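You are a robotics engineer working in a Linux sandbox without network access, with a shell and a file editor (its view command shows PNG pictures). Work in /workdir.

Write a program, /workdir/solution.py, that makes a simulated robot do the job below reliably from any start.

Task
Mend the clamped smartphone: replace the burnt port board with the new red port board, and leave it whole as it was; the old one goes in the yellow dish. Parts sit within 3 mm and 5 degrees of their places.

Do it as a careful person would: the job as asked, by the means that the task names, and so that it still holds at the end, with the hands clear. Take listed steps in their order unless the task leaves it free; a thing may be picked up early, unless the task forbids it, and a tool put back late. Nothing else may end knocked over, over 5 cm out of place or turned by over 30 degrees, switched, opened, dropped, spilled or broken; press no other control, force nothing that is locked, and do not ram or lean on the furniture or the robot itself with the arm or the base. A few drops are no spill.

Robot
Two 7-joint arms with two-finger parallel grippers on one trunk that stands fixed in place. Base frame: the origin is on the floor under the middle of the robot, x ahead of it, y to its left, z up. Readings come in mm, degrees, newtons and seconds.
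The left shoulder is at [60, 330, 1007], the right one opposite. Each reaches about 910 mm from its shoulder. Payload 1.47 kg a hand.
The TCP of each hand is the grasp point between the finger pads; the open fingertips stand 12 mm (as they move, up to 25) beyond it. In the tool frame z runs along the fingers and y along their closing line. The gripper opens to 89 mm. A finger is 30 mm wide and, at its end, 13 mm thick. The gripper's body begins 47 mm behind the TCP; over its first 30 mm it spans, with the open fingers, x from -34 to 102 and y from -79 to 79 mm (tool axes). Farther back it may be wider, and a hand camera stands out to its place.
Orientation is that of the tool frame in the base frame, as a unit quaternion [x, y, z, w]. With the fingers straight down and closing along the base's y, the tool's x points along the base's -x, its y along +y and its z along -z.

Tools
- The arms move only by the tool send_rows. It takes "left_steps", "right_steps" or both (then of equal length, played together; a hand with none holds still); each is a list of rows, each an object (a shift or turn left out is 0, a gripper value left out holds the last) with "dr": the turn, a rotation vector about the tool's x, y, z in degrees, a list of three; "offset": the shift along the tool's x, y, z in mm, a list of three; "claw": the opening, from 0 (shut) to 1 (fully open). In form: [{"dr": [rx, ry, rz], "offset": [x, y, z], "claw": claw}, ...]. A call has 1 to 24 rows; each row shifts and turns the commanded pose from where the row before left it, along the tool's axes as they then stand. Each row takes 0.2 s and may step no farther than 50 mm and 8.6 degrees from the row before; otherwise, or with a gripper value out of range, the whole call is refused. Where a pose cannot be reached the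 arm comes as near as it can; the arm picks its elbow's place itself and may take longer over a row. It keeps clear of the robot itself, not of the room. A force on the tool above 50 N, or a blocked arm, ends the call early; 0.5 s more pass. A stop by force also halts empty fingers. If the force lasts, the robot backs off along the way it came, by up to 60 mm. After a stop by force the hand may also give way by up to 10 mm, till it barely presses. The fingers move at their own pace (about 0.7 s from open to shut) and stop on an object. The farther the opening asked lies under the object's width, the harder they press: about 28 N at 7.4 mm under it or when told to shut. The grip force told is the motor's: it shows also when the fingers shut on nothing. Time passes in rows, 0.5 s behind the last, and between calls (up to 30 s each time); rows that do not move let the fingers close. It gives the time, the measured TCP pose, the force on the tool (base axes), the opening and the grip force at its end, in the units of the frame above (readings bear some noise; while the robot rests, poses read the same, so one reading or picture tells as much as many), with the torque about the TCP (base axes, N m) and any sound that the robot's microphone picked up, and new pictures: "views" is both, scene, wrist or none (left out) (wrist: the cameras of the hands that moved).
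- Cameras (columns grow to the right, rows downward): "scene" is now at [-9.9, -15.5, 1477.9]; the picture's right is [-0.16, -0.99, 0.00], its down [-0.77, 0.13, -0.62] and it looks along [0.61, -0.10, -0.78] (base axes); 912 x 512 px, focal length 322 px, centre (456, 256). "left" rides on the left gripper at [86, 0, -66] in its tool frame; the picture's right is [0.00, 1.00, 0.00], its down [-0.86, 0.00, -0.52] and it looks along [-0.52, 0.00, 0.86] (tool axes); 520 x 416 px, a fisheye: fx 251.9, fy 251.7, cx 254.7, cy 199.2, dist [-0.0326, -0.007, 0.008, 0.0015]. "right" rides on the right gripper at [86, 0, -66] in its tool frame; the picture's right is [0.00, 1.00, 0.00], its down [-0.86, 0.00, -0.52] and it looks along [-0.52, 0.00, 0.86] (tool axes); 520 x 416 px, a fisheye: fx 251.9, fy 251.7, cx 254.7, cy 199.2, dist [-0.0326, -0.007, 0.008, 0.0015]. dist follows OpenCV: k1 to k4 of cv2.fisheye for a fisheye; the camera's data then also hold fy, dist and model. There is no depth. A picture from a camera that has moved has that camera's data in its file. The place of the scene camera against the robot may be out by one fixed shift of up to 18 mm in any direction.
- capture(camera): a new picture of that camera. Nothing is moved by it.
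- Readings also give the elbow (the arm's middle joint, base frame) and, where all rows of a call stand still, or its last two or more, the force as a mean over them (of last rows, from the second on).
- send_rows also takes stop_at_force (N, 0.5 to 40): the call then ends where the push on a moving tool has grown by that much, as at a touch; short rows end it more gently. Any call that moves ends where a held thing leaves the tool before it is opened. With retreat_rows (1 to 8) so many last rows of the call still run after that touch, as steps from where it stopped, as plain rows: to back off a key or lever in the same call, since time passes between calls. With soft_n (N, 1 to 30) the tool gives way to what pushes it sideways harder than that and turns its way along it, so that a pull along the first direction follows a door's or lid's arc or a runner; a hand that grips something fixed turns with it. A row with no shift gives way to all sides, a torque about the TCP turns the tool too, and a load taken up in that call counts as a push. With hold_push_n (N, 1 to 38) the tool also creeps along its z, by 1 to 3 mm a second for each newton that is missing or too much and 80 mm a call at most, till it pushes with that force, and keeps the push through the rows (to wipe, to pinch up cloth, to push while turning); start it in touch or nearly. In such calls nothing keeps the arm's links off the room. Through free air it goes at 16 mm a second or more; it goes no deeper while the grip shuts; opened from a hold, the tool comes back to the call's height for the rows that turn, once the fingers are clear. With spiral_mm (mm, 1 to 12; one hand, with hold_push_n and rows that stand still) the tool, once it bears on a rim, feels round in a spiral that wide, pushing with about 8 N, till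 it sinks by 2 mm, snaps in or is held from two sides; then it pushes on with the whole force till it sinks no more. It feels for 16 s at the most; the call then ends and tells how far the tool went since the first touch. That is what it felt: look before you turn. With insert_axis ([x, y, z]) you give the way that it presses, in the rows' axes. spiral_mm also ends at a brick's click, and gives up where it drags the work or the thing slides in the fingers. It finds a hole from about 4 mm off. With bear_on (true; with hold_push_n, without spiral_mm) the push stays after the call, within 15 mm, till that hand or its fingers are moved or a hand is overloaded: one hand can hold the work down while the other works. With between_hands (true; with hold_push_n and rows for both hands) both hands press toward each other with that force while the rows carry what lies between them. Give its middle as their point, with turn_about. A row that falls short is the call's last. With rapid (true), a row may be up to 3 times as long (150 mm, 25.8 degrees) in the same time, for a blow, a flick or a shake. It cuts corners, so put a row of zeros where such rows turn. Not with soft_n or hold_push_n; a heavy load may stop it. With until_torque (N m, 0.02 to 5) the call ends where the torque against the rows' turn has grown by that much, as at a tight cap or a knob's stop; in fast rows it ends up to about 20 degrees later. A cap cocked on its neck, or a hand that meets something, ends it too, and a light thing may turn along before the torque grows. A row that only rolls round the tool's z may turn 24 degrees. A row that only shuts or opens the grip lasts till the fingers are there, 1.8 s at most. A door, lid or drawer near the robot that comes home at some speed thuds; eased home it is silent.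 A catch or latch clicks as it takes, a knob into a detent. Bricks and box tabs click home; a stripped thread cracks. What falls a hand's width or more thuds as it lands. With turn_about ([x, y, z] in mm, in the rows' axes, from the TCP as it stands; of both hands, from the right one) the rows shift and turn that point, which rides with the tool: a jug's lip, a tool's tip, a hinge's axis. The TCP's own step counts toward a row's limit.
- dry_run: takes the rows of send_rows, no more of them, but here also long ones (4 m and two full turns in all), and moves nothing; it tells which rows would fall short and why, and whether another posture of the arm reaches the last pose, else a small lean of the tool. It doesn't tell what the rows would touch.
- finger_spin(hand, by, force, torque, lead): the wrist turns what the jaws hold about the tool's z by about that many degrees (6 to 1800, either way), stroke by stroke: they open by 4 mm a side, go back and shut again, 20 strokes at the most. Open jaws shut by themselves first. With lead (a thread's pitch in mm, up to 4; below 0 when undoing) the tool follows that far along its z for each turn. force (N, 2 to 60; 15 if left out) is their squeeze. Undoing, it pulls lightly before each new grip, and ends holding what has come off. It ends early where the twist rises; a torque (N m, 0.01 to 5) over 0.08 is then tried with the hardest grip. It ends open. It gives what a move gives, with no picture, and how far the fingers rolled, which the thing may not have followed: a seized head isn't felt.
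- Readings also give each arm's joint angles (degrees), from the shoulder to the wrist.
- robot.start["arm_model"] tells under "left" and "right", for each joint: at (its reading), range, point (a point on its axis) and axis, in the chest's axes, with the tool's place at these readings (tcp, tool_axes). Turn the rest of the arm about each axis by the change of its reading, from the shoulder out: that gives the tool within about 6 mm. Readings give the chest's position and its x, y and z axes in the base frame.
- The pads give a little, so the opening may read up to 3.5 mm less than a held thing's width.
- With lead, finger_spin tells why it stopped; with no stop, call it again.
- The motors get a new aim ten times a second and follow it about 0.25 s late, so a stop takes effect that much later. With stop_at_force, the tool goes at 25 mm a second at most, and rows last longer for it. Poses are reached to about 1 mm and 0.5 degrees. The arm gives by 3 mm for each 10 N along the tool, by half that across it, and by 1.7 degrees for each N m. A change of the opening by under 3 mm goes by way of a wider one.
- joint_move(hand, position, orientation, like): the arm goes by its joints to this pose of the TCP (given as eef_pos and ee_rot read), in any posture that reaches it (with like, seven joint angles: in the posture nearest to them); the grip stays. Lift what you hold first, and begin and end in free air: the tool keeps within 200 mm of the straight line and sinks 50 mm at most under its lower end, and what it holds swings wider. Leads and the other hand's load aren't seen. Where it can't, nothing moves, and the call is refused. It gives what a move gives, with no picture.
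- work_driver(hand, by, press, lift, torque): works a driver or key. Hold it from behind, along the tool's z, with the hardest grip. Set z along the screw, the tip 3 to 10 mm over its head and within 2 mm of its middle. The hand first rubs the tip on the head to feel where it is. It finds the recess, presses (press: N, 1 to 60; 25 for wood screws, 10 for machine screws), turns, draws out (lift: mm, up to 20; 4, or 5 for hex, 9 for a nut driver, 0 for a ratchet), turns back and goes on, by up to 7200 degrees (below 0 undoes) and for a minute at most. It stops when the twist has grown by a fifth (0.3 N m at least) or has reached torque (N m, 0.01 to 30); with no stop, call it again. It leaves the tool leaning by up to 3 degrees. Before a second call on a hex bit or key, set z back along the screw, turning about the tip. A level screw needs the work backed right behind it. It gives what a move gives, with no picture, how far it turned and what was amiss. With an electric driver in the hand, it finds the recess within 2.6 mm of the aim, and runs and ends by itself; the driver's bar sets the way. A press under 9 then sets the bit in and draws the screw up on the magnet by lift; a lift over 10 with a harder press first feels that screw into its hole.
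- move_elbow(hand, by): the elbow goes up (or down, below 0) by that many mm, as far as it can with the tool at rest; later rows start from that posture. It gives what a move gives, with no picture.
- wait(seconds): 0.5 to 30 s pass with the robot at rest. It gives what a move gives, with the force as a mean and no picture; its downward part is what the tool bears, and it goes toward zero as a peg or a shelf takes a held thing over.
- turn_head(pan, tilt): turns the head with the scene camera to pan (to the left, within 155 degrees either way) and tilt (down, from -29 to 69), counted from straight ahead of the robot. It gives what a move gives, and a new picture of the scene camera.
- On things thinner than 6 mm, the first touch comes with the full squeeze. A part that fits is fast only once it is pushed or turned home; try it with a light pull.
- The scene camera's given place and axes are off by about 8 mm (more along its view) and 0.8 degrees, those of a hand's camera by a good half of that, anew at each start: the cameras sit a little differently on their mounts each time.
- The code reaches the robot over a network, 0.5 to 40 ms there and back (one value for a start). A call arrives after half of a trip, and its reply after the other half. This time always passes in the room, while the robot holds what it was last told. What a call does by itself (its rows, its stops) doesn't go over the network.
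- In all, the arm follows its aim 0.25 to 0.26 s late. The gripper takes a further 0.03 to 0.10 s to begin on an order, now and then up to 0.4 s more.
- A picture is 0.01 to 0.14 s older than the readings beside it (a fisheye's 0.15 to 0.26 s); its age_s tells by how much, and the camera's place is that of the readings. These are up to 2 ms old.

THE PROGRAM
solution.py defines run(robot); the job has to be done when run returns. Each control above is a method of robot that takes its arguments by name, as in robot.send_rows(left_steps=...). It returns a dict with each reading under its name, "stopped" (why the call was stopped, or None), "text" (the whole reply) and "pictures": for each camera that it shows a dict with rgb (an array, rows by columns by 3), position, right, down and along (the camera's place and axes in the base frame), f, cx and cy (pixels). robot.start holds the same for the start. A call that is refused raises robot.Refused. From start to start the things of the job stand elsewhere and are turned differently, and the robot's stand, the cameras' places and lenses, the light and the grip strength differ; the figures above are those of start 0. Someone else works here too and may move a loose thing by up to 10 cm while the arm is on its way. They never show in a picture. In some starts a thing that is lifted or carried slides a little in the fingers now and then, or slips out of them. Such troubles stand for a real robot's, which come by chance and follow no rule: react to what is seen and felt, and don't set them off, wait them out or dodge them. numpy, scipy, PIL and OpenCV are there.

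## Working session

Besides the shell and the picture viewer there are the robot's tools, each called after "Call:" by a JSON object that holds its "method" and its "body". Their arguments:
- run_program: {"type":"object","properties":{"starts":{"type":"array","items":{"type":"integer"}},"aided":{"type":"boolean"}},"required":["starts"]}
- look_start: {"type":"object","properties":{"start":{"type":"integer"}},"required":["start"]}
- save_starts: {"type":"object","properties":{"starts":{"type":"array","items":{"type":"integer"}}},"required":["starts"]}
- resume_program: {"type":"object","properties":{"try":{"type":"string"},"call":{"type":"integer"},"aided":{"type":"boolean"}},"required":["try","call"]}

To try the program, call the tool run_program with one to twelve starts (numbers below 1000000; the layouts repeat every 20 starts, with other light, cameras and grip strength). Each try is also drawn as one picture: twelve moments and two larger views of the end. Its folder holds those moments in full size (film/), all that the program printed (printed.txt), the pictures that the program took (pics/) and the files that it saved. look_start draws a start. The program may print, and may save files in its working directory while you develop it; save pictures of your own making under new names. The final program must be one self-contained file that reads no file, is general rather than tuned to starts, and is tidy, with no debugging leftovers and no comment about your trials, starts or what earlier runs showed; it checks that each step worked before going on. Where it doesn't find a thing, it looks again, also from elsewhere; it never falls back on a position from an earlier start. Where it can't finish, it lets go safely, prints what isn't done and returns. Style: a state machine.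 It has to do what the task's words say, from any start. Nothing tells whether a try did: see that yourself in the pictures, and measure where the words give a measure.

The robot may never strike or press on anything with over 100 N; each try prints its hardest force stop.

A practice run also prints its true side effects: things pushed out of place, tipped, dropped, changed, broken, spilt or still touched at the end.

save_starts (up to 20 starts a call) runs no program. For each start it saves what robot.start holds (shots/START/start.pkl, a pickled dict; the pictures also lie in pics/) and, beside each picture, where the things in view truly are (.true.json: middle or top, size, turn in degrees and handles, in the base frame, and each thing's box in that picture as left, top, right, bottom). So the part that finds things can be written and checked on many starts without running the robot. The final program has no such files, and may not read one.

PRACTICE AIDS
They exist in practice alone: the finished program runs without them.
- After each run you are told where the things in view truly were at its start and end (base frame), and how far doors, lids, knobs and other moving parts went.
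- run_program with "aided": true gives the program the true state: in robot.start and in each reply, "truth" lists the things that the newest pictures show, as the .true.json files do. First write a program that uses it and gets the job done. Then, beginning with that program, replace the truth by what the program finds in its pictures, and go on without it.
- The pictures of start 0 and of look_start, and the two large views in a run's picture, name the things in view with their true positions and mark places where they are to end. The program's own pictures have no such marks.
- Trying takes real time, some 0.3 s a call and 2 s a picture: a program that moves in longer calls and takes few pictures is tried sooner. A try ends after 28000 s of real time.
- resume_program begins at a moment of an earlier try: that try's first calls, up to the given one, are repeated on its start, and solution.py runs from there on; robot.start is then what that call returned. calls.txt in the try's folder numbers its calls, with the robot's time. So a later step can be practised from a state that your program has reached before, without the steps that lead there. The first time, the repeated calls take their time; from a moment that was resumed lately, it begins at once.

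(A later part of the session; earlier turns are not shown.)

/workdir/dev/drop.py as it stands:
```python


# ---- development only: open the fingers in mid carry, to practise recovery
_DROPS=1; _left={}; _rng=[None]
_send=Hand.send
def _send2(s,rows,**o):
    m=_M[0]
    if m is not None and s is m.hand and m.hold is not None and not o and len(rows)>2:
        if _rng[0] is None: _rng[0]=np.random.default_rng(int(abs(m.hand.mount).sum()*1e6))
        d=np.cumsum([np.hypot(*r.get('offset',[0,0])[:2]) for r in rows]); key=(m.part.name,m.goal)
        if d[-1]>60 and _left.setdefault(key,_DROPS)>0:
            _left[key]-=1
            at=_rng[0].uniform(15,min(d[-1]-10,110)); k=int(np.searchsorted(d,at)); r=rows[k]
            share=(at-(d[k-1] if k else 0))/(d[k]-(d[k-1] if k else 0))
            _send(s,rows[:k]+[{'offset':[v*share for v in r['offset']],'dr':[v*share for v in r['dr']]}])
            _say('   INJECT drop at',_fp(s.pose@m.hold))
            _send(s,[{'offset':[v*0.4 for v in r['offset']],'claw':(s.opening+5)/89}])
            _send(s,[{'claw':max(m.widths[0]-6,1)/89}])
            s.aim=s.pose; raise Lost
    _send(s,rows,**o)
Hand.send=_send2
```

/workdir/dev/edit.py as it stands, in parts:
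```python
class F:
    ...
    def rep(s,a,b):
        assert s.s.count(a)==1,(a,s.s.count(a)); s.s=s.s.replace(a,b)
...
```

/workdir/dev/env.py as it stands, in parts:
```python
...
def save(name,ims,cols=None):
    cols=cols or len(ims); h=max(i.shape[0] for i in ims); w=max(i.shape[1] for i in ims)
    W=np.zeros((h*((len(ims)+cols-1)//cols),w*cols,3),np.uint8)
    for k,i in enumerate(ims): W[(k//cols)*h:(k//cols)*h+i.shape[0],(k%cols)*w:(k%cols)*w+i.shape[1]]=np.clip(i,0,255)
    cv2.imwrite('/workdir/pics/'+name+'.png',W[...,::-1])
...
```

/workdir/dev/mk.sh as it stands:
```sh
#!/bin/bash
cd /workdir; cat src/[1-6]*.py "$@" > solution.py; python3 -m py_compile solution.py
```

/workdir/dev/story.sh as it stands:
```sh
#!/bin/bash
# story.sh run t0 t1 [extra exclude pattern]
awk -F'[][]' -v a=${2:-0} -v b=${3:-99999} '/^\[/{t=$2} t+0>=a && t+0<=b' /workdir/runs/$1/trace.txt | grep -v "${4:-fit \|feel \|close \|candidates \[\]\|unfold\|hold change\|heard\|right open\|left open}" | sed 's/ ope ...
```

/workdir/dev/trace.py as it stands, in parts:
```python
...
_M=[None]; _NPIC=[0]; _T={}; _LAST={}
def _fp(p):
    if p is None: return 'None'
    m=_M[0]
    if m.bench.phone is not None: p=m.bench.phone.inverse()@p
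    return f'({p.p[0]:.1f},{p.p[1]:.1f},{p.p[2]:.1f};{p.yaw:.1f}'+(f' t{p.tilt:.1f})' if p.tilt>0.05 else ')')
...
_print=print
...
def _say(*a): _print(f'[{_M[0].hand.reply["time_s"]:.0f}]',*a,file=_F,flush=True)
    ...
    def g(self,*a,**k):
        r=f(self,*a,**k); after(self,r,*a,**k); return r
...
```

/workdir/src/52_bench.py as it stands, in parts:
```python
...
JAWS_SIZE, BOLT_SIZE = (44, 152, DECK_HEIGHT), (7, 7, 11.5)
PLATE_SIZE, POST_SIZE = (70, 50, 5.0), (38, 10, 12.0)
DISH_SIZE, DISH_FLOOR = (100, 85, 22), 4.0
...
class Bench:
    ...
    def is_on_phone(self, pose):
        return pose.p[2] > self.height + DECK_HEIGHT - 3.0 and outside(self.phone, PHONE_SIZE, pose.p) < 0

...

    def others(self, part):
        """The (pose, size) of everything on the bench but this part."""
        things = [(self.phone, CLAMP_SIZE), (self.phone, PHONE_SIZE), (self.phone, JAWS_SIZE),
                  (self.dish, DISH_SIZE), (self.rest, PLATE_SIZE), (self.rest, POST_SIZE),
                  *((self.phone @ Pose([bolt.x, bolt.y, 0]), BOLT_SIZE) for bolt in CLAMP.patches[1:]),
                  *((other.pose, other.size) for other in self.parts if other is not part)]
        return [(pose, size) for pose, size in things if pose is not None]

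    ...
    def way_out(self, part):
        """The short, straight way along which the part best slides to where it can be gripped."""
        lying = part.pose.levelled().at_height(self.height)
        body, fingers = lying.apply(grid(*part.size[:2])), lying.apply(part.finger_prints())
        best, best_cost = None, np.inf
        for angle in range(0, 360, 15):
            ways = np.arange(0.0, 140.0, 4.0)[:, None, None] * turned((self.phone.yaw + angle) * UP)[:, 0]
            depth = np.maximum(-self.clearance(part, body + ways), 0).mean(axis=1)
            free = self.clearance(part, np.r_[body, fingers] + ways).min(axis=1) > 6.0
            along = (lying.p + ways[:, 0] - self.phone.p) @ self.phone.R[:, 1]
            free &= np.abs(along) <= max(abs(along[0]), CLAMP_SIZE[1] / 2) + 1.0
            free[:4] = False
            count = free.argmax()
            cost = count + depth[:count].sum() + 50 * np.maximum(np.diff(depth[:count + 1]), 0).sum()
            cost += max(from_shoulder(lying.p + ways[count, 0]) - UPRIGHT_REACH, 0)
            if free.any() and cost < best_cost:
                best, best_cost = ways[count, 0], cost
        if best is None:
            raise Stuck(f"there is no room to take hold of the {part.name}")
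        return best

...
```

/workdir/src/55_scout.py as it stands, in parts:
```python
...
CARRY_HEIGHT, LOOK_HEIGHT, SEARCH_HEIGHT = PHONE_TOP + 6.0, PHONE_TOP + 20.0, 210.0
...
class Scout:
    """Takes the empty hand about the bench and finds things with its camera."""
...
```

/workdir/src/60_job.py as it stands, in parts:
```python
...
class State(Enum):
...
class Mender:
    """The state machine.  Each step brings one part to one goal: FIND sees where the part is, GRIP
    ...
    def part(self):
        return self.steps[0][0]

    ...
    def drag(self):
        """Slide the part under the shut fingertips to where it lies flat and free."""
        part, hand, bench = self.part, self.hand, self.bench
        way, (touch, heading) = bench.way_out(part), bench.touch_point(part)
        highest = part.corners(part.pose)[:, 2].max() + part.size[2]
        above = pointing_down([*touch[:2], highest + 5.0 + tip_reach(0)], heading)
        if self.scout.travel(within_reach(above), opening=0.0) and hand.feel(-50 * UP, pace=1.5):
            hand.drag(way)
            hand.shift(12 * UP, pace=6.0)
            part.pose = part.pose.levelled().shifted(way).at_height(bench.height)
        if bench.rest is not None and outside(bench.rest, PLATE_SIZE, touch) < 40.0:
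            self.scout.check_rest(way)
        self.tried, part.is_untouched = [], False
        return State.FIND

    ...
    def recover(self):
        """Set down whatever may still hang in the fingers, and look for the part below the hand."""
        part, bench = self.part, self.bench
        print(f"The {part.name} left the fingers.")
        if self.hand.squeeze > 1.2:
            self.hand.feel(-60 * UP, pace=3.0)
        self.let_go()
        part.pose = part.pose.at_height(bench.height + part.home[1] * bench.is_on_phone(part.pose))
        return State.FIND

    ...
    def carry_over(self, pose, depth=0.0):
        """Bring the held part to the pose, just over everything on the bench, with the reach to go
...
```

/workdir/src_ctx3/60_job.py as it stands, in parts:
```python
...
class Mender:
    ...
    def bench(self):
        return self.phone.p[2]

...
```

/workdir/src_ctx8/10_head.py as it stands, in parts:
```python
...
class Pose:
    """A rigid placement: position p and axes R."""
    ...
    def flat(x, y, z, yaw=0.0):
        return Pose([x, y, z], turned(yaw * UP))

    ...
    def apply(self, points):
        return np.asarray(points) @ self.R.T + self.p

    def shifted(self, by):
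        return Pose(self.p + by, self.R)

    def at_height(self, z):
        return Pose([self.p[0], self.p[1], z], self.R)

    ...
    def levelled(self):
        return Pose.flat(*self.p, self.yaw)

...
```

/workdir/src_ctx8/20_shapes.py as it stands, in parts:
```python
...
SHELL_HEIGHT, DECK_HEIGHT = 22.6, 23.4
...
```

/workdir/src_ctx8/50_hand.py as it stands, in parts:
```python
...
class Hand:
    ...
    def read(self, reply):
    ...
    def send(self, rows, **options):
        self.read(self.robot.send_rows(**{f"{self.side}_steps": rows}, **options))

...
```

```bash
cd /workdir; dev/story.sh 051_start108 640 900 "candidates\|unfold\|hold change\|heard\|right open\|left open\|fit " | head -90; python3 - <<'E'
exec(open('dev/env.py').read())
fs=sorted(glob.glob('runs/051_start108/pics/*_left.png'))
ims=[cv2.resize(cv2.imread(fs[k])[40:340,110:410,::-1],None,fx=1.6,fy=1.6,interpolation=cv2.INTER_CUBIC) for k in (74,75,76,77,78,79)]
save('t',ims,3)
E
```

```text
[641] INJECT drop at (-0.3,14.4,36.6;-0.0)
[642] TRUE burnt [ 0. 19. 26.] 1 6
The burnt left the fingers.
[655] FIND burnt -> GRIP (0.2,18.4,24.3;1.0)
[660] feel lower_to_board 1.5 True tips [-4.64 17.97 25.8 ] part w 19.7
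[662] TRUE burnt [ 0. 19. 26.] 1 9
[662] close 15.0 w 15.2 gf 1.8 tip 1.59 fz 2.8
[663] TRUE burnt [-0. 18. 26.] 2 6
The burnt left the fingers.
[677] FIND burnt -> GRIP (-0.2,17.7,24.3;1.6)
[683] feel lower_to_board 1.5 True tips [-5.75 17.74 25.7 ] part w 20.2
[684] close 15.0 w 15.6 gf 1.2 tip 1.36 fz 3.0
The burnt left the fingers.
[717] FIND burnt -> RESCUE (-0.5,17.3,24.6;2.9)
[717] plan merit 0.91 w 17.0 tips [10.47 17.87 24.41] head 3 lean 0
[725] feel rescue 1.5 True tips [10.97 17.04 25.05] part w 22.6
[727] TRUE burnt [-0. 18. 27.] 2 0
[727] close 14.0 w 16.2 gf 7.0 tip 0.77 fz 2.5
[728] STOP stopped in row 3 (left hand): the held thing left the tool f [0.9 0.4 0.4] w 13.2
[728] TRUE burnt [ 0. 19. 26.] 2 6
[728] feel rescue 20.0 True tips [ 9.52 17.18 25.97] part (-2.2,17.2,25.2;2.9 t0.2) w 13.2
The burnt left the fingers.
[748] FIND burnt -> RESCUE (-0.7,18.3,23.4;1.5)
[748] plan merit 0.86 w 46.0 tips [-0.66 17.83 23.25] head -89 lean 0
[757] feel rescue 1.5 True tips [-0.13 18.19 22.99] part w 52.3
[759] close 43.0 w 54.8 gf 0.1 tip 0.52 fz 0.7
[760] close 39.0 w 43.6 gf 15.3 tip 1.47 fz 8.6
[762] STOP stopped in row 5 (left hand): the held thing left the tool f [-0.1 -0.2 -0.5] w 38.2
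[762] feel rescue 20.0 True tips [-0.44 17.44 32.36] part (-1.1,17.4,31.5;1.5 t0.4) w 38.2
The burnt left the fingers.
[774] FIND burnt -> RESCUE (0.0,16.8,24.3;0.7)
[774] plan merit 0.82 w 17.0 tips [-18.98 16.58 24.11] head 1 lean 0
[781] feel rescue 1.5 True tips [-19.56 16.59 25.76] part w 23.1
[782] TRUE burnt [ 0. 16. 26.] 2 8
[782] close 14.000000000000057 w 13.8 gf 2.6 tip 1.8 fz 2.9
[784] STOP stopped in row 1 (left hand): the held thing left the tool f [0.7 1.2 1.8] w 9.6
[784] TRUE burnt [-0. 11. 25.] 4 1
[784] close 10.000000000000057 w 9.6 gf 0.0 tip 1.96 fz 1.8
The burnt left the fingers.
[785] TRUE burnt [-0. 8. 25.] 3 1
[800] FIND burnt -> DRAG (-0.1,6.6,23.4;1.9)
[800] way [127.5 34.16 0. ]
[808] feel drag 2.0 True tips [ 0.42 6.46 26.3 ] part w 0.0
[814] TRUE burnt [ 0. 9. 25.] 0 0
[823] dragged tips [127.77 40.1 -0.5 ] f [-2.1 0.5 3.2]
[824] DRAG burnt -> FIND (127.4,40.8,0.0;1.9)
[891] FIND burnt -> GRIP (0.2,8.3,23.4;-0.1)
[898] feel lower_to_board 1.5 True tips [-5.48 8.06 24.7 ] part w 20.2
[899] close 15.0 w 12.8 gf 0.3 tip 2.77 fz 4.4
The burnt left the fingers.
```

View /workdir/pics/t.png

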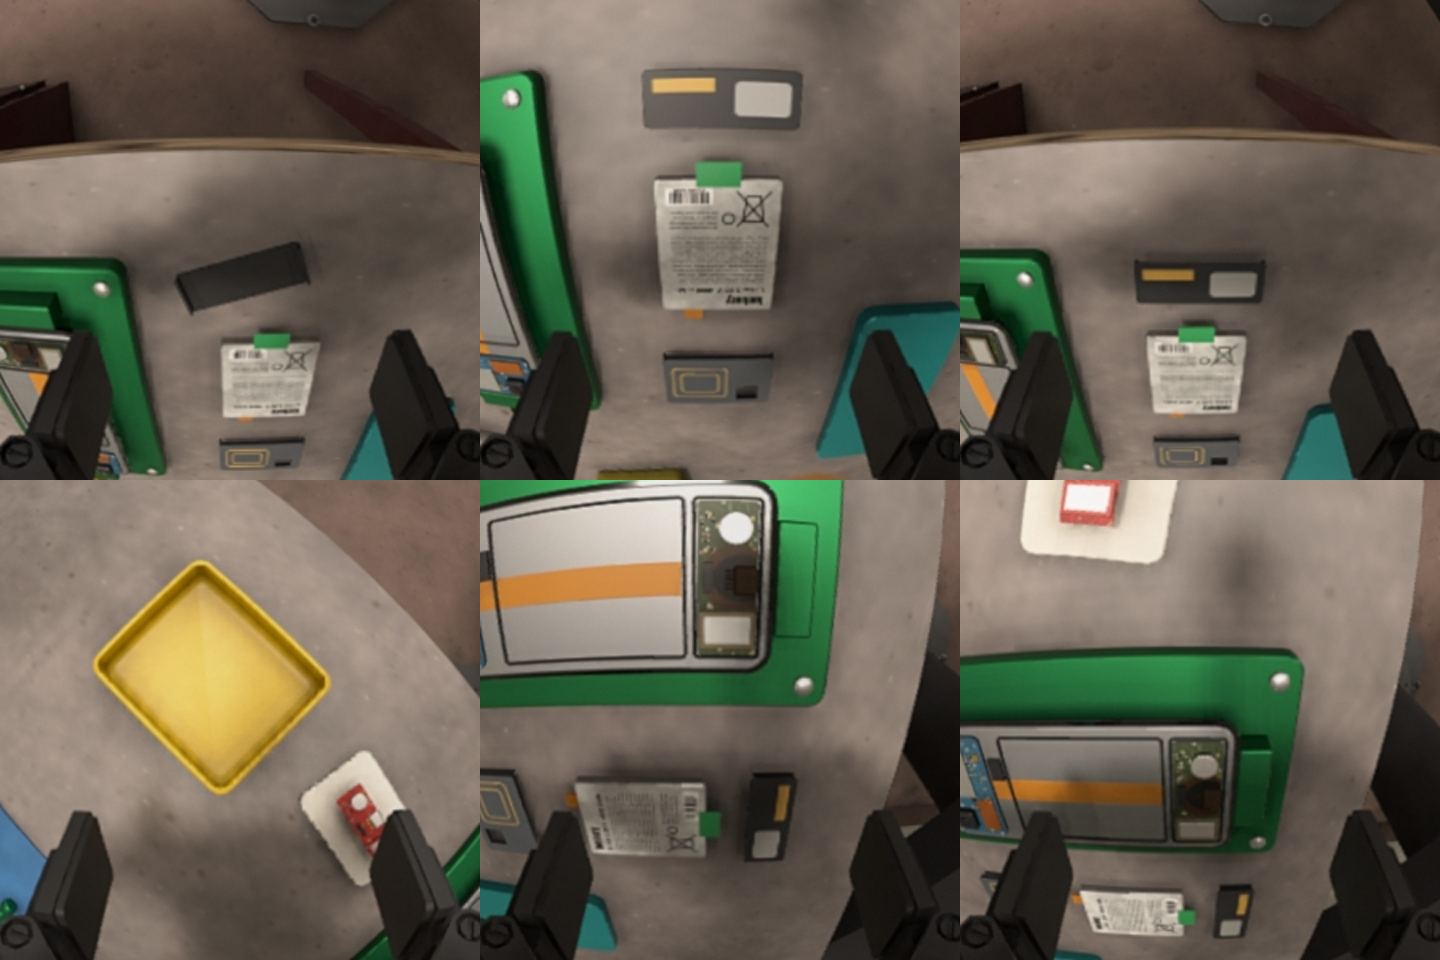

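```bash
cd /workdir; cat dev/post.py; python3 - <<'E'
exec(open('dev/edit.py').read())
with F('src/52_bench.py') as rep:
    rep('''PLATE_SIZE, POST_SIZE''','''BAY_MIDDLE = np.array([0.0, -7.0, DECK_HEIGHT])
PLATE_SIZE, POST_SIZE''')
    rep('''        lying = part.pose.levelled().at_height(self.height)
        body''','''        if part.is_board and self.is_on_phone(part.pose):
            return (self.phone.apply(BAY_MIDDLE) - part.pose.p) * [1, 1, 0]
        lying = part.pose.levelled().at_height(self.height)
        body''')
    rep('''    def others(self, part):''','''    def landed(self, part, pose):
        """Where the part would come to lie, on the phone or on the bench, from this pose."""
        return pose.levelled().at_height(self.height + part.home[1] * self.is_on_phone(pose))

    def others(self, part):''')
with F('src/60_job.py') as rep:
    rep("part.pose = part.pose.levelled().shifted(way).at_height(bench.height)","part.pose = bench.landed(part, part.pose.shifted(way))")
    rep("part.pose = part.pose.at_height(bench.height + part.home[1] * bench.is_on_phone(part.pose))","part.pose = bench.landed(part, part.pose)")
E
grep -n "PLATE_SIZE, POST_SIZE\|BAY_MIDDLE" src/*.py
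```

```text
# ---- development only: drop the red board round its rest, again and again, to practise recovery
_ROUNDS=8; _armed=[True]; _rng=[None]; _t0=[0]
_survey=Mender.survey
def _survey2(s):
    r=_survey(s); s.bench.dish=s.scout.search_dish(); s.steps=[(s.new,State.PARK)]*_ROUNDS
    _rng[0]=np.random.default_rng(int(abs(s.hand.mount).sum()*1e6)); return r
Mender.survey=_survey2
_park=Mender.park
def _park2(s):
    if not _armed[0] or not s.part.is_face_up: return _park(s)
    _armed[0]=False; g=_rng[0]
    at=s.bench.rest@Pose.flat(g.uniform(-18,18),g.choice([-1,1])*g.uniform(12,23),POST_SIZE[2]+g.uniform(5,16),g.uniform(-15,15))
    s.carry_over(at); _say('   INJECT drop at',_fp(at),'rest',_fp(s.bench.rest)); _t0[0]=s.hand.reply['time_s']
    s.hand.send([{'claw':(s.hand.opening+6)/89}]); s.hand.send([{'claw':12/89}])
    s.part.spot=None; s.part.tries=0
    raise Lost
Mender.park=_park2
_next=Mender.next_step
def _next2(s):
    _say('ROUND done tries',s.part.tries,'time',round(s.hand.reply['time_s']-_t0[0]))
    _armed[0]=True; s.part.spot=None; s.part.tries=0; s.steps.pop(0); s.tried=[]
    return State.FIND if s.steps else State.RETIRE
Mender.next_step=_next2
_locate=Scout.locate
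def _locate2(s,part):
    if part.is_board or part is _M[0].part: _locate(s,part)
Scout.locate=_locate2
src/52_bench.py:6:BAY_MIDDLE = np.array([0.0, -7.0, DECK_HEIGHT])
src/52_bench.py:7:PLATE_SIZE, POST_SIZE = (70, 50, 5.0), (38, 10, 12.0)
src/52_bench.py:188:            return (self.phone.apply(BAY_MIDDLE) - part.pose.p) * [1, 1, 0]
```

```bash
cd /workdir; cat > dev/bay.py <<'E'


# ---- development only: drop the boards over the open phone, again and again, to practise recovery
_ROUNDS=8; _armed=[True]; _rng=[None]; _t0=[0]
_survey=Mender.survey
def _survey2(s):
    r=_survey(s); s.steps=s.steps[:4]+[(s.old,State.PARK)]*_ROUNDS
    _rng[0]=np.random.default_rng(int(abs(s.hand.mount).sum()*1e6)); return r
Mender.survey=_survey2
_park=Mender.park
def _park2(s):
    if not _armed[0] or not s.part.is_face_up or not s.part.is_board: return _park(s)
    _armed[0]=False; g=_rng[0]
    at=s.bench.phone@Pose.flat(g.uniform(-14,14),g.uniform(-45,46),CARRY_HEIGHT,g.uniform(-10,10))
    s.carry_over(at); _say('   INJECT drop at',_fp(at)); _t0[0]=s.hand.reply['time_s']
    s.hand.send([{'claw':(s.hand.opening+6)/89}]); s.hand.send([{'claw':12/89}])
    s.part.spot=None; s.part.tries=0
    raise Lost
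Mender.park=_park2
_next=Mender.next_step
def _next2(s):
    if not s.part.is_board: return _next(s)
    _say('ROUND done tries',s.part.tries,'time',round(s.hand.reply['time_s']-_t0[0]))
    _armed[0]=True; s.part.spot=None; s.part.tries=0; s.steps.pop(0); s.tried=[]
    return State.FIND if s.steps else State.RETIRE
Mender.next_step=_next2
_locate=Scout.locate
def _locate2(s,part):
    if part.is_board or part is _M[0].part: _locate(s,part)
Scout.locate=_locate2
_pp=print
def print(*a,**k):
    if 'left the fingers' in str(a[0]) or str(a[0]).startswith('Not'): _print(*a,file=_F,flush=True)
    else: _pp(*a,**k)
E
dev/mk.sh dev/trace.py dev/bay.py
```

```text
(no output)
```

Call:
{"method": "run_program", "body": {"starts": [108,101,104,117], "aided": true}}

```text
start 108: the program ran to its end; ended at 797 s after 635 calls; force stops 0; side effects: none; picture: runs/052_start108/film.png
truly, at the start (base frame, mm): red port board middle [564.0, 18.0, 794.0], turned -55.0 degrees; back shell middle [495.0, 113.0, 807.0], turned -45.0 degrees; yellow dish top [651.0, -64.0, 784.0], turned -45.0 degrees; felt cleaning pad middle [587.0, 290.0, 788.0]; board rest middle [564.0, 18.0, 786.0], turned -55.0 degrees; yellow dish middle [651.0, -64.0, 791.0], turned -45.0 degrees; white parts tray middle [693.0, 198.0, 790.0], turned -45.0 degrees
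truly, at the end (base frame, mm): red port board middle [564.0, 18.0, 794.0], turned -55.0 degrees; speaker module middle [366.0, 141.0, 782.0], turned -45.0 degrees; pouch battery middle [411.0, 184.0, 783.0], turned -45.0 degrees; aerial frame middle [462.0, 234.0, 783.0], turned -45.0 degrees; back shell middle [482.0, 347.0, 784.0], turned -44.0 degrees; burnt port board middle [356.0, 225.0, 782.0], turned -46.0 degrees; yellow dish top [651.0, -64.0, 784.0], turned -45.0 degrees; board rest middle [564.0, 18.0, 786.0], turned -55.0 degrees; yellow dish middle [651.0, -64.0, 791.0], turned -45.0 degrees; white parts tray middle [693.0, 198.0, 790.0], turned -45.0 degrees; felt cleaning pad middle [587.0, 290.0, 788.0]; precision screwdriver middle [831.0, 117.0, 788.0], turned 39.0 degrees; fitted battery middle [877.0, 54.0, 788.0], turned -37.0 degrees; open phone middle [884.0, 64.0, 787.0], turned -37.0 degrees; red scrap tray middle [799.0, 332.0, 800.0], turned -45.0 degrees; rubber work mat middle [923.0, 32.0, 781.0], turned -45.0 degrees
truly, parts that move: tweezer leg turns from 0 (shut) to 4 (open) degrees: -0 at the start, -0 to -0 on the way, -0 at the end
The phone is mended and the burnt board lies in the dish.

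start 101: the program ran to its end; ended at 1216 s after 851 calls; force stops 0; side effects: none; picture: runs/052_start101/film.png
truly, at the start (base frame, mm): red port board middle [711.0, 97.0, 794.0], turned -64.0 degrees; back shell middle [601.0, 149.0, 807.0], turned -45.0 degrees; yellow dish top [757.0, -28.0, 784.0], turned -45.0 degrees; felt cleaning pad middle [693.0, 326.0, 788.0]; white parts tray middle [799.0, 234.0, 790.0], turned -45.0 degrees
truly, at the end (base frame, mm): red port board middle [711.0, 97.0, 794.0], turned -64.0 degrees; speaker module middle [467.0, 175.0, 782.0], turned -36.0 degrees; pouch battery middle [431.0, 235.0, 783.0], turned -31.0 degrees; aerial frame middle [565.0, 276.0, 783.0], turned -53.0 degrees; back shell middle [513.0, 361.0, 784.0], turned -45.0 degrees; burnt port board middle [605.0, 319.0, 782.0], turned -43.0 degrees; yellow dish top [757.0, -28.0, 784.0], turned -45.0 degrees; board rest middle [711.0, 97.0, 786.0], turned -64.0 degrees; felt cleaning pad middle [693.0, 326.0, 788.0]; white parts tray middle [799.0, 234.0, 790.0], turned -45.0 degrees; yellow dish middle [757.0, -28.0, 791.0], turned -45.0 degrees; charging board middle [951.0, 48.0, 788.0], turned -37.0 degrees; red scrap tray middle [905.0, 368.0, 800.0], turned -45.0 degrees; fitted battery middle [983.0, 90.0, 788.0], turned -37.0 degrees
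truly, parts that move: tweezer leg turns from 0 (shut) to 4 (open) degrees: -0 at the start, -0 to -0 on the way, -0 at the end
The phone is mended and the burnt board lies in the dish.

start 104: the program ran to its end; ended at 673 s after 517 calls; force stops 0; side effects: none; picture: runs/052_start104/film.png
truly, at the start (base frame, mm): red port board middle [648.0, 29.0, 794.0], turned -36.0 degrees; back shell middle [601.0, 148.0, 807.0], turned -45.0 degrees; yellow dish top [757.0, -28.0, 784.0], turned -45.0 degrees; board rest middle [648.0, 29.0, 786.0], turned -36.0 degrees; yellow dish middle [757.0, -28.0, 791.0], turned -45.0 degrees
truly, at the end (base frame, mm): red port board middle [648.0, 29.0, 794.0], turned -36.0 degrees; speaker module middle [472.0, 175.0, 782.0], turned -45.0 degrees; pouch battery middle [517.0, 219.0, 783.0], turned -45.0 degrees; aerial frame middle [568.0, 270.0, 783.0], turned -45.0 degrees; back shell middle [510.0, 347.0, 784.0], turned -45.0 degrees; burnt port board middle [430.0, 217.0, 782.0], turned -43.0 degrees; yellow dish top [757.0, -28.0, 784.0], turned -45.0 degrees; board rest middle [648.0, 29.0, 786.0], turned -36.0 degrees; felt cleaning pad middle [693.0, 325.0, 788.0]; white parts tray middle [799.0, 233.0, 790.0], turned -45.0 degrees; yellow dish middle [757.0, -28.0, 791.0], turned -45.0 degrees; tweezer leg middle [862.0, 177.0, 784.0], turned to -0.0 degrees (shut 0.0, open 4.0); charging board middle [951.0, 47.0, 788.0], turned -37.0 degrees; red scrap tray middle [905.0, 368.0, 800.0], turned -45.0 degrees; fitted battery middle [983.0, 90.0, 788.0], turned -37.0 degrees
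truly, parts that move: tweezer leg turns from 0 (shut) to 4 (open) degrees: -0 at the start, -0 to -0 on the way, -0 at the end
The phone is mended and the burnt board lies in the dish.

start 117: the program ran to its end; ended at 937 s after 712 calls; force stops 0; side effects: none; picture: runs/052_start117/film.png
truly, at the start (base frame, mm): red port board middle [511.0, -30.0, 794.0], turned -40.0 degrees; back shell middle [460.0, 78.0, 807.0], turned -45.0 degrees; yellow dish top [615.0, -99.0, 784.0], turned -45.0 degrees; felt cleaning pad middle [551.0, 255.0, 788.0]; board rest middle [511.0, -30.0, 786.0], turned -40.0 degrees; yellow dish middle [615.0, -99.0, 791.0], turned -45.0 degrees; white parts tray middle [658.0, 163.0, 790.0], turned -45.0 degrees; tweezer leg middle [720.0, 106.0, 784.0], turned to -0.0 degrees (shut 0.0, open 4.0); steel tweezers middle [733.0, 116.0, 784.0], turned 50.0 degrees
truly, at the end (base frame, mm): red port board middle [511.0, -30.0, 794.0], turned -40.0 degrees; speaker module middle [327.0, 107.0, 782.0], turned -45.0 degrees; pouch battery middle [375.0, 149.0, 783.0], turned -45.0 degrees; aerial frame middle [425.0, 200.0, 783.0], turned -45.0 degrees; back shell middle [371.0, 288.0, 784.0], turned -45.0 degrees; burnt port board middle [318.0, 193.0, 782.0], turned -45.0 degrees; yellow dish top [615.0, -99.0, 784.0], turned -45.0 degrees; board rest middle [511.0, -30.0, 786.0], turned -40.0 degrees; yellow dish middle [615.0, -99.0, 791.0], turned -45.0 degrees; white parts tray middle [658.0, 163.0, 790.0], turned -45.0 degrees; felt cleaning pad middle [551.0, 255.0, 788.0]; precision screwdriver middle [796.0, 82.0, 788.0], turned 39.0 degrees; open phone middle [849.0, 29.0, 787.0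], turned -37.0 degrees; red scrap tray middle [764.0, 297.0, 800.0], turned -45.0 degrees; rubber work mat middle [887.0, -3.0, 781.0], turned -45.0 degrees
truly, parts that move: tweezer leg turns from 0 (shut) to 4 (open) degrees: -0 at the start, -0 to -0 on the way, -0 at the end
The phone is mended and the burnt board lies in the dish.
```

```bash
cd /workdir; for s in 108 101 104 117; do echo == $s; grep "INJECT\|ROUND\|DRAG burnt\|RESCUE burnt.*(\|TURN" runs/052_start$s/trace.txt | grep -v FIND.burnt | sed 's/ port board//; s/ open.*//; s/ pop//; s/  */ /g' | cut -c1-90; done
```

```text
== 108
[198] INJECT drop at (4.2,-35.1,36.7;-3.9)
[232] ROUND done tries 2 time 34
[253] INJECT drop at (-10.5,-29.1,36.7;4.6)
[286] ROUND done tries 2 time 32
[308] INJECT drop at (10.2,27.3,36.7;-4.7)
[383] RESCUE burnt -> PARK (8.7,26.6,25.5;3.4)
[401] ROUND done tries 5 time 93
[423] INJECT drop at (-8.9,31.8,36.7;9.5)
[476] ROUND done tries 3 time 53
[498] INJECT drop at (-8.2,14.9,36.7;-4.5)
[545] ROUND done tries 2 time 47
[567] INJECT drop at (10.8,2.8,36.7;9.4)
[609] ROUND done tries 3 time 42
[631] INJECT drop at (11.6,19.2,36.7;6.4)
[669] ROUND done tries 2 time 38
[690] INJECT drop at (-3.6,26.4,36.7;0.7)
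[766] RESCUE burnt -> PARK (-3.1,29.9,25.3;2.8)
[793] ROUND done tries 5 time 102
== 101
[228] ROUND done tries 3 time 228
[247] INJECT drop at (13.0,13.1,36.7;7.3)
[339] RESCUE burnt -> PARK (-52.2,14.0,8.1;-0.3 t20.4)
[353] ROUND done tries 4 time 106
[372] INJECT drop at (-3.1,25.1,36.7;3.1)
[450] RESCUE burnt -> PARK (-3.1,29.2,26.0;2.3)
[472] ROUND done tries 5 time 101
[491] INJECT drop at (-1.6,27.2,36.7;-8.6)
[573] RESCUE burnt -> PARK (-1.9,29.1,25.7;-1.0)
[589] RESCUE burnt -> DRAG (-94.2,34.3,1.7;-9.7 t7.3)
[617] DRAG burnt -> FIND (-170.4,-9.7,0.0;-9.7)
[641] RESCUE burnt -> FIND (-168.0,-7.3,1.5;-12.0 t9.4)
[656] RESCUE burnt -> FIND (-168.2,-7.2,0.8;-12.3 t8.5)
[671] RESCUE burnt -> FIND (-167.7,-7.1,0.8;-11.5 t8.8)
[686] RESCUE burnt -> FIND (-167.3,-7.2,0.4;-11.7 t8.9)
[703] RESCUE burnt -> FIND (-167.2,-6.9,1.0;-11.7 t9.2)
[720] DRAG burnt -> FIND (-182.4,-10.2,0.0;-11.8)
[783] RESCUE burnt -> FIND (-179.8,-9.5,0.0;-11.5)
[842] DRAG burnt -> FIND (-193.3,-12.4,0.0;-10.3)
[903] RESCUE burnt -> FIND (-190.9,-10.9,0.0;-9.3)
[919] RESCUE burnt -> FIND (-190.9,-11.0,0.0;-9.3)
[940] RESCUE burnt -> PARK (-190.8,-11.0,0.0;-9.1)
[967] RESCUE burnt -> PARK (-223.8,-72.9,3.1;1.3 t6.5)
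[988] ROUND done tries 24 time 497
[1007] INJECT drop at (-0.8,-33.4,36.7;-9.5)
[1062] ROUND done tries 3 time 55
[1081] INJECT drop at (-0.2,7.2,36.7;7.9)
[1112] ROUND done tries 2 time 32
[1132] INJECT drop at (1.9,-29.5,36.7;7.9)
[1163] ROUND done tries 2 time 31
[1181] INJECT drop at (-2.9,-13.6,36.7;4.3)
[1212] ROUND done tries 2 time 31
== 104
[260] INJECT drop at (-11.1,14.5,36.7;8.7)
[306] ROUND done tries 3 time 46
[324] INJECT drop at (13.6,-42.7,36.7;-1.1)
[360] ROUND done tries 2 time 36
[380] INJECT drop at (-0.6,-25.4,36.7;6.5)
[412] ROUND done tries 2 time 32
[432] INJECT drop at (-13.1,-35.9,36.7;3.4)
[461] ROUND done tries 2 time 30
[480] INJECT drop at (6.3,-35.8,36.7;5.6)
[512] ROUND done tries 2 time 32
[532] INJECT drop at (7.6,-16.2,36.7;-1.0)
[563] ROUND done tries 2 time 31
[582] INJECT drop at (-10.5,-1.9,36.7;7.6)
[620] ROUND done tries 2 time 38
[638] INJECT drop at (-5.7,-8.6,36.7;4.4)
[669] ROUND done tries 2 time 31
== 117
[207] INJECT drop at (-3.0,26.8,36.7;-9.0)
[294] RESCUE burnt -> PARK (-3.3,22.6,24.5;-3.3)
[313] ROUND done tries 5 time 105
[335] INJECT drop at (10.9,-9.1,36.7;4.0)
[369] ROUND done tries 2 time 34
[390] INJECT drop at (7.0,36.6,36.7;5.1)
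[527] DRAG burnt -> FIND (0.0,-7.0,23.4;17.6)
[564] ROUND done tries 8 time 174
[587] INJECT drop at (-6.9,-9.0,36.7;5.9)
[620] ROUND done tries 2 time 34
[642] INJECT drop at (-12.9,39.9,36.7;1.2)
[670] RESCUE burnt -> PARK (-14.7,40.0,27.8;10.2 t14.1)
[686] ROUND done tries 2 time 44
[708] INJECT drop at (2.2,18.6,36.7;-6.0)
[749] ROUND done tries 2 time 42
[771] INJECT drop at (-0.6,-19.4,36.7;3.4)
[810] ROUND done tries 2 time 39
[831] INJECT drop at (-3.3,20.9,36.7;-6.3)
[906] RESCUE burnt -> PARK (-4.7,24.1,24.7;-0.0)
[932] ROUND done tries 5 time 101
```

```bash
cd /workdir; dev/story.sh 052_start101 570 990 "candidates\|unfold\|hold change\|heard\|right open\|left open\|fit \|ELBOW" | sed 's/ pop//' | head -130
```

```text
[570] feel rescue 1.5 True tips [-1.99 29.33 24.02] part w 51.9
[572] close 43.0 w 46.1 gf 12.5 tip -1.27 fz 3.3
[573] TRUE burnt [-2. 29. 38.] -1 7
[573] feel rescue 20.0 False tips [-2.3 30.09 35.09] part (-2.9,29.9,36.4;-1.0 t0.1) w 46.1
[573] RESCUE burnt -> PARK (-1.9,29.1,25.7;-1.0)
[576] TRUE burnt [-81. 27. 41.] 0 7
[577] STOP stopped in row 3 (left hand): the held thing left the tool f [0.9 0. 0. ] w 42.6
[577] TRUE burnt [-94. 35. 3.] -10 10
The burnt left the fingers.
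[589] FIND burnt -> RESCUE (-94.2,34.3,1.7;-9.7 t7.3)
[589] plan merit 0.30 w 46.0 tips [-96.2 22.22 4.6 ] head -100 lean 7
[589] RESCUE burnt -> DRAG (-94.2,34.3,1.7;-9.7 t7.3)
[589] way [-76.21 -44. 0. ]
[607] TRUE battery [-110. -9. 5.] 0 5
[607] TRUE burnt [-94. 35. 3.] -10 5
[607] feel drag 2.0 True tips [-78.27 36.88 4.2 ] part w 0.0
[612] TRUE battery [-144. -32. 5.] 8 4
[612] TRUE aerial [-115. 64. 3.] -8 0
[612] TRUE burnt [-133. 13. 3.] -12 5
[616] TRUE speaker [-113. -76. 2.] 9 0
[616] TRUE battery [-178. -52. 5.] 8 5
[616] TRUE burnt [-167. -7. 3.] -12 6
[616] dragged tips [-154.36 -6.83 4.5 ] f [ 0.2 -0.5 3.1]
[617] TRUE battery [-178. -52. 3.] 9 0
[617] TRUE burnt [-168. -8. 3.] -12 10
[617] DRAG burnt -> FIND (-170.4,-9.7,0.0;-9.7)
[634] FIND burnt -> RESCUE (-168.0,-7.3,1.5;-12.0 t9.4)
[634] plan merit 0.94 w 17.2 tips [-166.98 -7.26 -0.2 ] head -12 lean 0
[640] feel rescue 1.5 True tips [-166.29 -7.03 5.17] part w 23.4
[641] RESCUE burnt -> FIND (-168.0,-7.3,1.5;-12.0 t9.4)
[648] FIND burnt -> RESCUE (-168.2,-7.2,0.8;-12.3 t8.5)
[648] plan merit 0.86 w 17.2 tips [-178.91 -4.71 -0.18] head -12 lean 0
[655] TRUE battery [-178. -53. 3.] 8 4
[655] TRUE burnt [-168. -8. 3.] -12 6
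[655] feel rescue 1.5 True tips [-178.85 -4.68 4.26] part w 22.8
[656] RESCUE burnt -> FIND (-168.2,-7.2,0.8;-12.3 t8.5)
[657] TRUE battery [-178. -53. 3.] 8 0
[657] TRUE burnt [-167. -7. 3.] -11 10
[662] FIND burnt -> RESCUE (-167.7,-7.1,0.8;-11.5 t8.8)
[662] plan merit 0.79 w 17.2 tips [-154.91 -9.53 -0.12] head -12 lean 0
[670] feel rescue 1.5 True tips [-154.73 -8.91 4.87] part w 23.6
[671] RESCUE burnt -> FIND (-167.7,-7.1,0.8;-11.5 t8.8)
[677] FIND burnt -> RESCUE (-167.3,-7.2,0.4;-11.7 t8.9)
[677] plan merit 0.90 w 17.2 tips [-168.21 -6.82 -0.26] head -12 lean 0
[685] feel rescue 1.5 True tips [-168.29 -7.69 5.06] part w 22.8
[686] RESCUE burnt -> FIND (-167.3,-7.2,0.4;-11.7 t8.9)
[692] FIND burnt -> RESCUE (-167.2,-6.9,1.0;-11.7 t9.2)
[692] plan merit 0.83 w 17.2 tips [-179.86 -4.07 0.1 ] head -12 lean 0
[701] TRUE battery [-178. -53. 3.] 8 4
[701] TRUE burnt [-167. -7. 2.] -12 0
[701] feel rescue 1.5 True tips [-180.08 -2.91 4.27] part w 23.5
[703] RESCUE burnt -> FIND (-167.2,-6.9,1.0;-11.7 t9.2)
[704] TRUE battery [-177. -52. 3.] 7 0
[709] FIND burnt -> DRAG (-166.9,-6.1,0.0;-11.8)
[709] way [-15.45 -4.14 0. ]
[717] feel drag 2.0 True tips [-166.43 -6.09 2.99] part w 0.1
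[719] TRUE battery [-178. -55. 3.] 7 0
[719] TRUE burnt [-179. -9. 2.] -11 1
[719] dragged tips [-181.84 -10.34 2.59] f [ 0. -0.1 2.3]
[720] DRAG burnt -> FIND (-182.4,-10.2,0.0;-11.8)
[728] FIND burnt -> GRIP (-179.0,-9.1,0.0;-11.5)
[734] feel lower_to_board 1.5 True tips [-183.19 -7.35 4.47] part w 23.4
[736] feel lower_to_board 1.5 True tips [-183.96 -9.12 4.57] part w 23.4
[738] feel lower_to_board 1.5 True tips [-183.75 -8.77 4.77] part w 23.4
[740] feel lower_to_board 1.5 True tips [-183.4 -8.41 4.57] part w 23.4
[742] feel lower_to_board 1.5 True tips [-183.82 -7.56 4.67] part w 23.4
[742] GRIP burnt -> FIND (-178.8,-9.0,0.0;-11.4)
[756] FIND burnt -> GRIP (-178.9,-9.7,0.0;-11.7)
[762] feel lower_to_board 1.5 True tips [-183.16 -8.89 4.77] part w 23.7
[764] feel lower_to_board 1.5 True tips [-184.64 -8.25 4.57] part w 23.7
[766] feel lower_to_board 1.5 True tips [-183.86 -8.89 4.87] part w 23.7
[768] feel lower_to_board 1.5 True tips [-184.15 -8.47 4.67] part w 23.7
[770] feel lower_to_board 1.5 True tips [-184.29 -8.89 4.77] part w 23.7
[770] GRIP burnt -> FIND (-179.0,-9.5,0.0;-11.6)
[775] FIND burnt -> RESCUE (-179.8,-9.5,0.0;-11.5)
[775] plan merit 0.91 w 17.0 tips [-169.01 -11.65 -0.15] head -12 lean 0
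[782] feel rescue 1.5 True tips [-169.33 -12.34 4.96] part w 23.1
[783] RESCUE burnt -> FIND (-179.8,-9.5,0.0;-11.5)
[788] FIND burnt -> RESCUE (-179.6,-9.7,0.0;-11.5)
[788] plan merit 0.86 w 46.0 tips [-179.7 -10.21 -0.15] head -102 lean 0
[798] feel rescue 1.5 True tips [-179.27 -10.81 -0.38] part w 51.9
[800] close 42.99999999999999 w 44.2 gf 3.7 tip -0.45 fz 5.9
[801] TRUE battery [-180. -57. 3.] 10 0
[801] TRUE burnt [-176. -9. 3.] -10 3
[801] close 38.99999999999999 w 38.0 gf 6.5 tip 2.44 fz 10.5
[802] close 34.99999999999999 w 36.3 gf 8.1 tip 2.51 fz 9.6
[802] TRUE battery [-181. -57. 3.] 13 0
[802] TRUE burnt [-177. -9. 2.] -10 0
[802] close 30.999999999999993 w 27.3 gf 2.6 tip 2.75 fz 11.5
The burnt left the fingers.
[803] feel recover 2.0 True tips [-175.07 -9.81 3.03] part (-179.5,-9.8,0.3;-11.5) w 26.3
[813] FIND burnt -> RESCUE (-177.9,-8.1,0.0;-10.4)
[813] plan merit 0.82 w 17.0 tips [-196.64 -4.71 -0.15] head -10 lean 0
[821] TRUE battery [-182. -57. 3.] 13 5
[821] feel rescue 1.5 True tips [-196.46 -4.25 2.75] part w 22.7
[823] TRUE battery [-182. -57. 3.] 13 0
[823] close 13.999999999999886 w 14.0 gf 0.1 tip 2.96 fz 0.9
[824] close 9.999999999999886 w 9.5 gf 0.1 tip 2.93 fz 2.2
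The burnt left the fingers.
[832] FIND burnt -> DRAG (-177.9,-8.3,0.0;-10.3)
[832] way [-15.45 -4.14 0. ]
[839] feel drag 2.0 True tips [-177.39 -7.58 2.79] part w 0.2
[842] TRUE burnt [-191. -11. 2.] -10 1
[842] dragged tips [-193.25 -11.35 2.69] f [-0.3 0.1 3. ]
[842] DRAG burnt -> FIND (-193.3,-12.4,0.0;-10.3)
[857] FIND burnt -> GRIP (-190.9,-11.1,0.0;-9.8)
[864] feel lower_to_board 1.5 True tips [-195.73 -10.04 4.37] part w 23.6
[866] feel lower_to_board 1.5 True tips [-196.43 -10.25 4.67] part w 23.6
[868] feel lower_to_board 1.5 True tips [-195.23 -10.32 4.67] part w 23.6
[869] feel lower_to_board 1.5 True tips [-196.72 -10.53 4.47] part w 23.6
[871] feel lower_to_board 1.5 True tips [-196.72 -10.67 4.57] part w 23.6
[871] GRIP burnt -> FIND (-191.1,-11.0,0.0;-9.6)
[876] FIND burnt -> GRIP (-191.0,-11.0,0.0;-9.5)
[883] feel lower_to_board 1.5 True tips [-195.07 -9.52 4.56] part w 22.8
[885] feel lower_to_board 1.5 True tips [-196.34 -10.66 4.66] part w 22.8
[887] feel lower_to_board 1.5 True tips [-196.27 -10.44 4.56] part w 22.8
[889] feel lower_to_board 1.5 True tips [-195.35 -11.22 4.46] part w 22.8
[891] feel lower_to_board 1.5 True tips [-196.62 -11.08 4.46] part w 22.8
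[891] GRIP burnt -> FIND (-190.9,-11.1,0.0;-9.5)
[896] FIND burnt -> RESCUE (-190.9,-10.9,0.0;-9.3)
[896] plan merit 0.91 w 17.0 tips [-180.04 -12.71 -0.15] head -9 lean 0
[902] feel rescue 1.5 True tips [-180.34 -12.56 5.06] part w 22.9
[903] RESCUE burnt -> FIND (-190.9,-10.9,0.0;-9.3)
[908] FIND burnt -> RESCUE (-190.9,-11.0,0.0;-9.3)
[908] plan merit 0.86 w 46.0 tips [-190.94 -11.5 -0.15] head -99 lean 0
[918] feel rescue 1.5 True tips [-191.24 -12.08 4.62] part w 51.3
[919] RESCUE burnt -> FIND (-190.9,-11.0,0.0;-9.3)
[927] FIND burnt -> RESCUE (-190.8,-11.0,0.0;-9.1)
[927] plan merit 0.82 w 17.0 tips [-209.54 -8.01 -0.15] head -9 lean 0
[935] feel rescue 1.5 True tips [-208.94 -7.79 -0.63] part w 23.3
```

```bash
cd /workdir; cat >> dev/drop.py <<'E'
_pp=print
def print(*a,**k):
    if 'left the fingers' in str(a[0]): _print(*a,file=_F,flush=True)
    else: _pp(*a,**k)
E
dev/mk.sh dev/trace.py dev/drop.py
```

```text
(no output)
```

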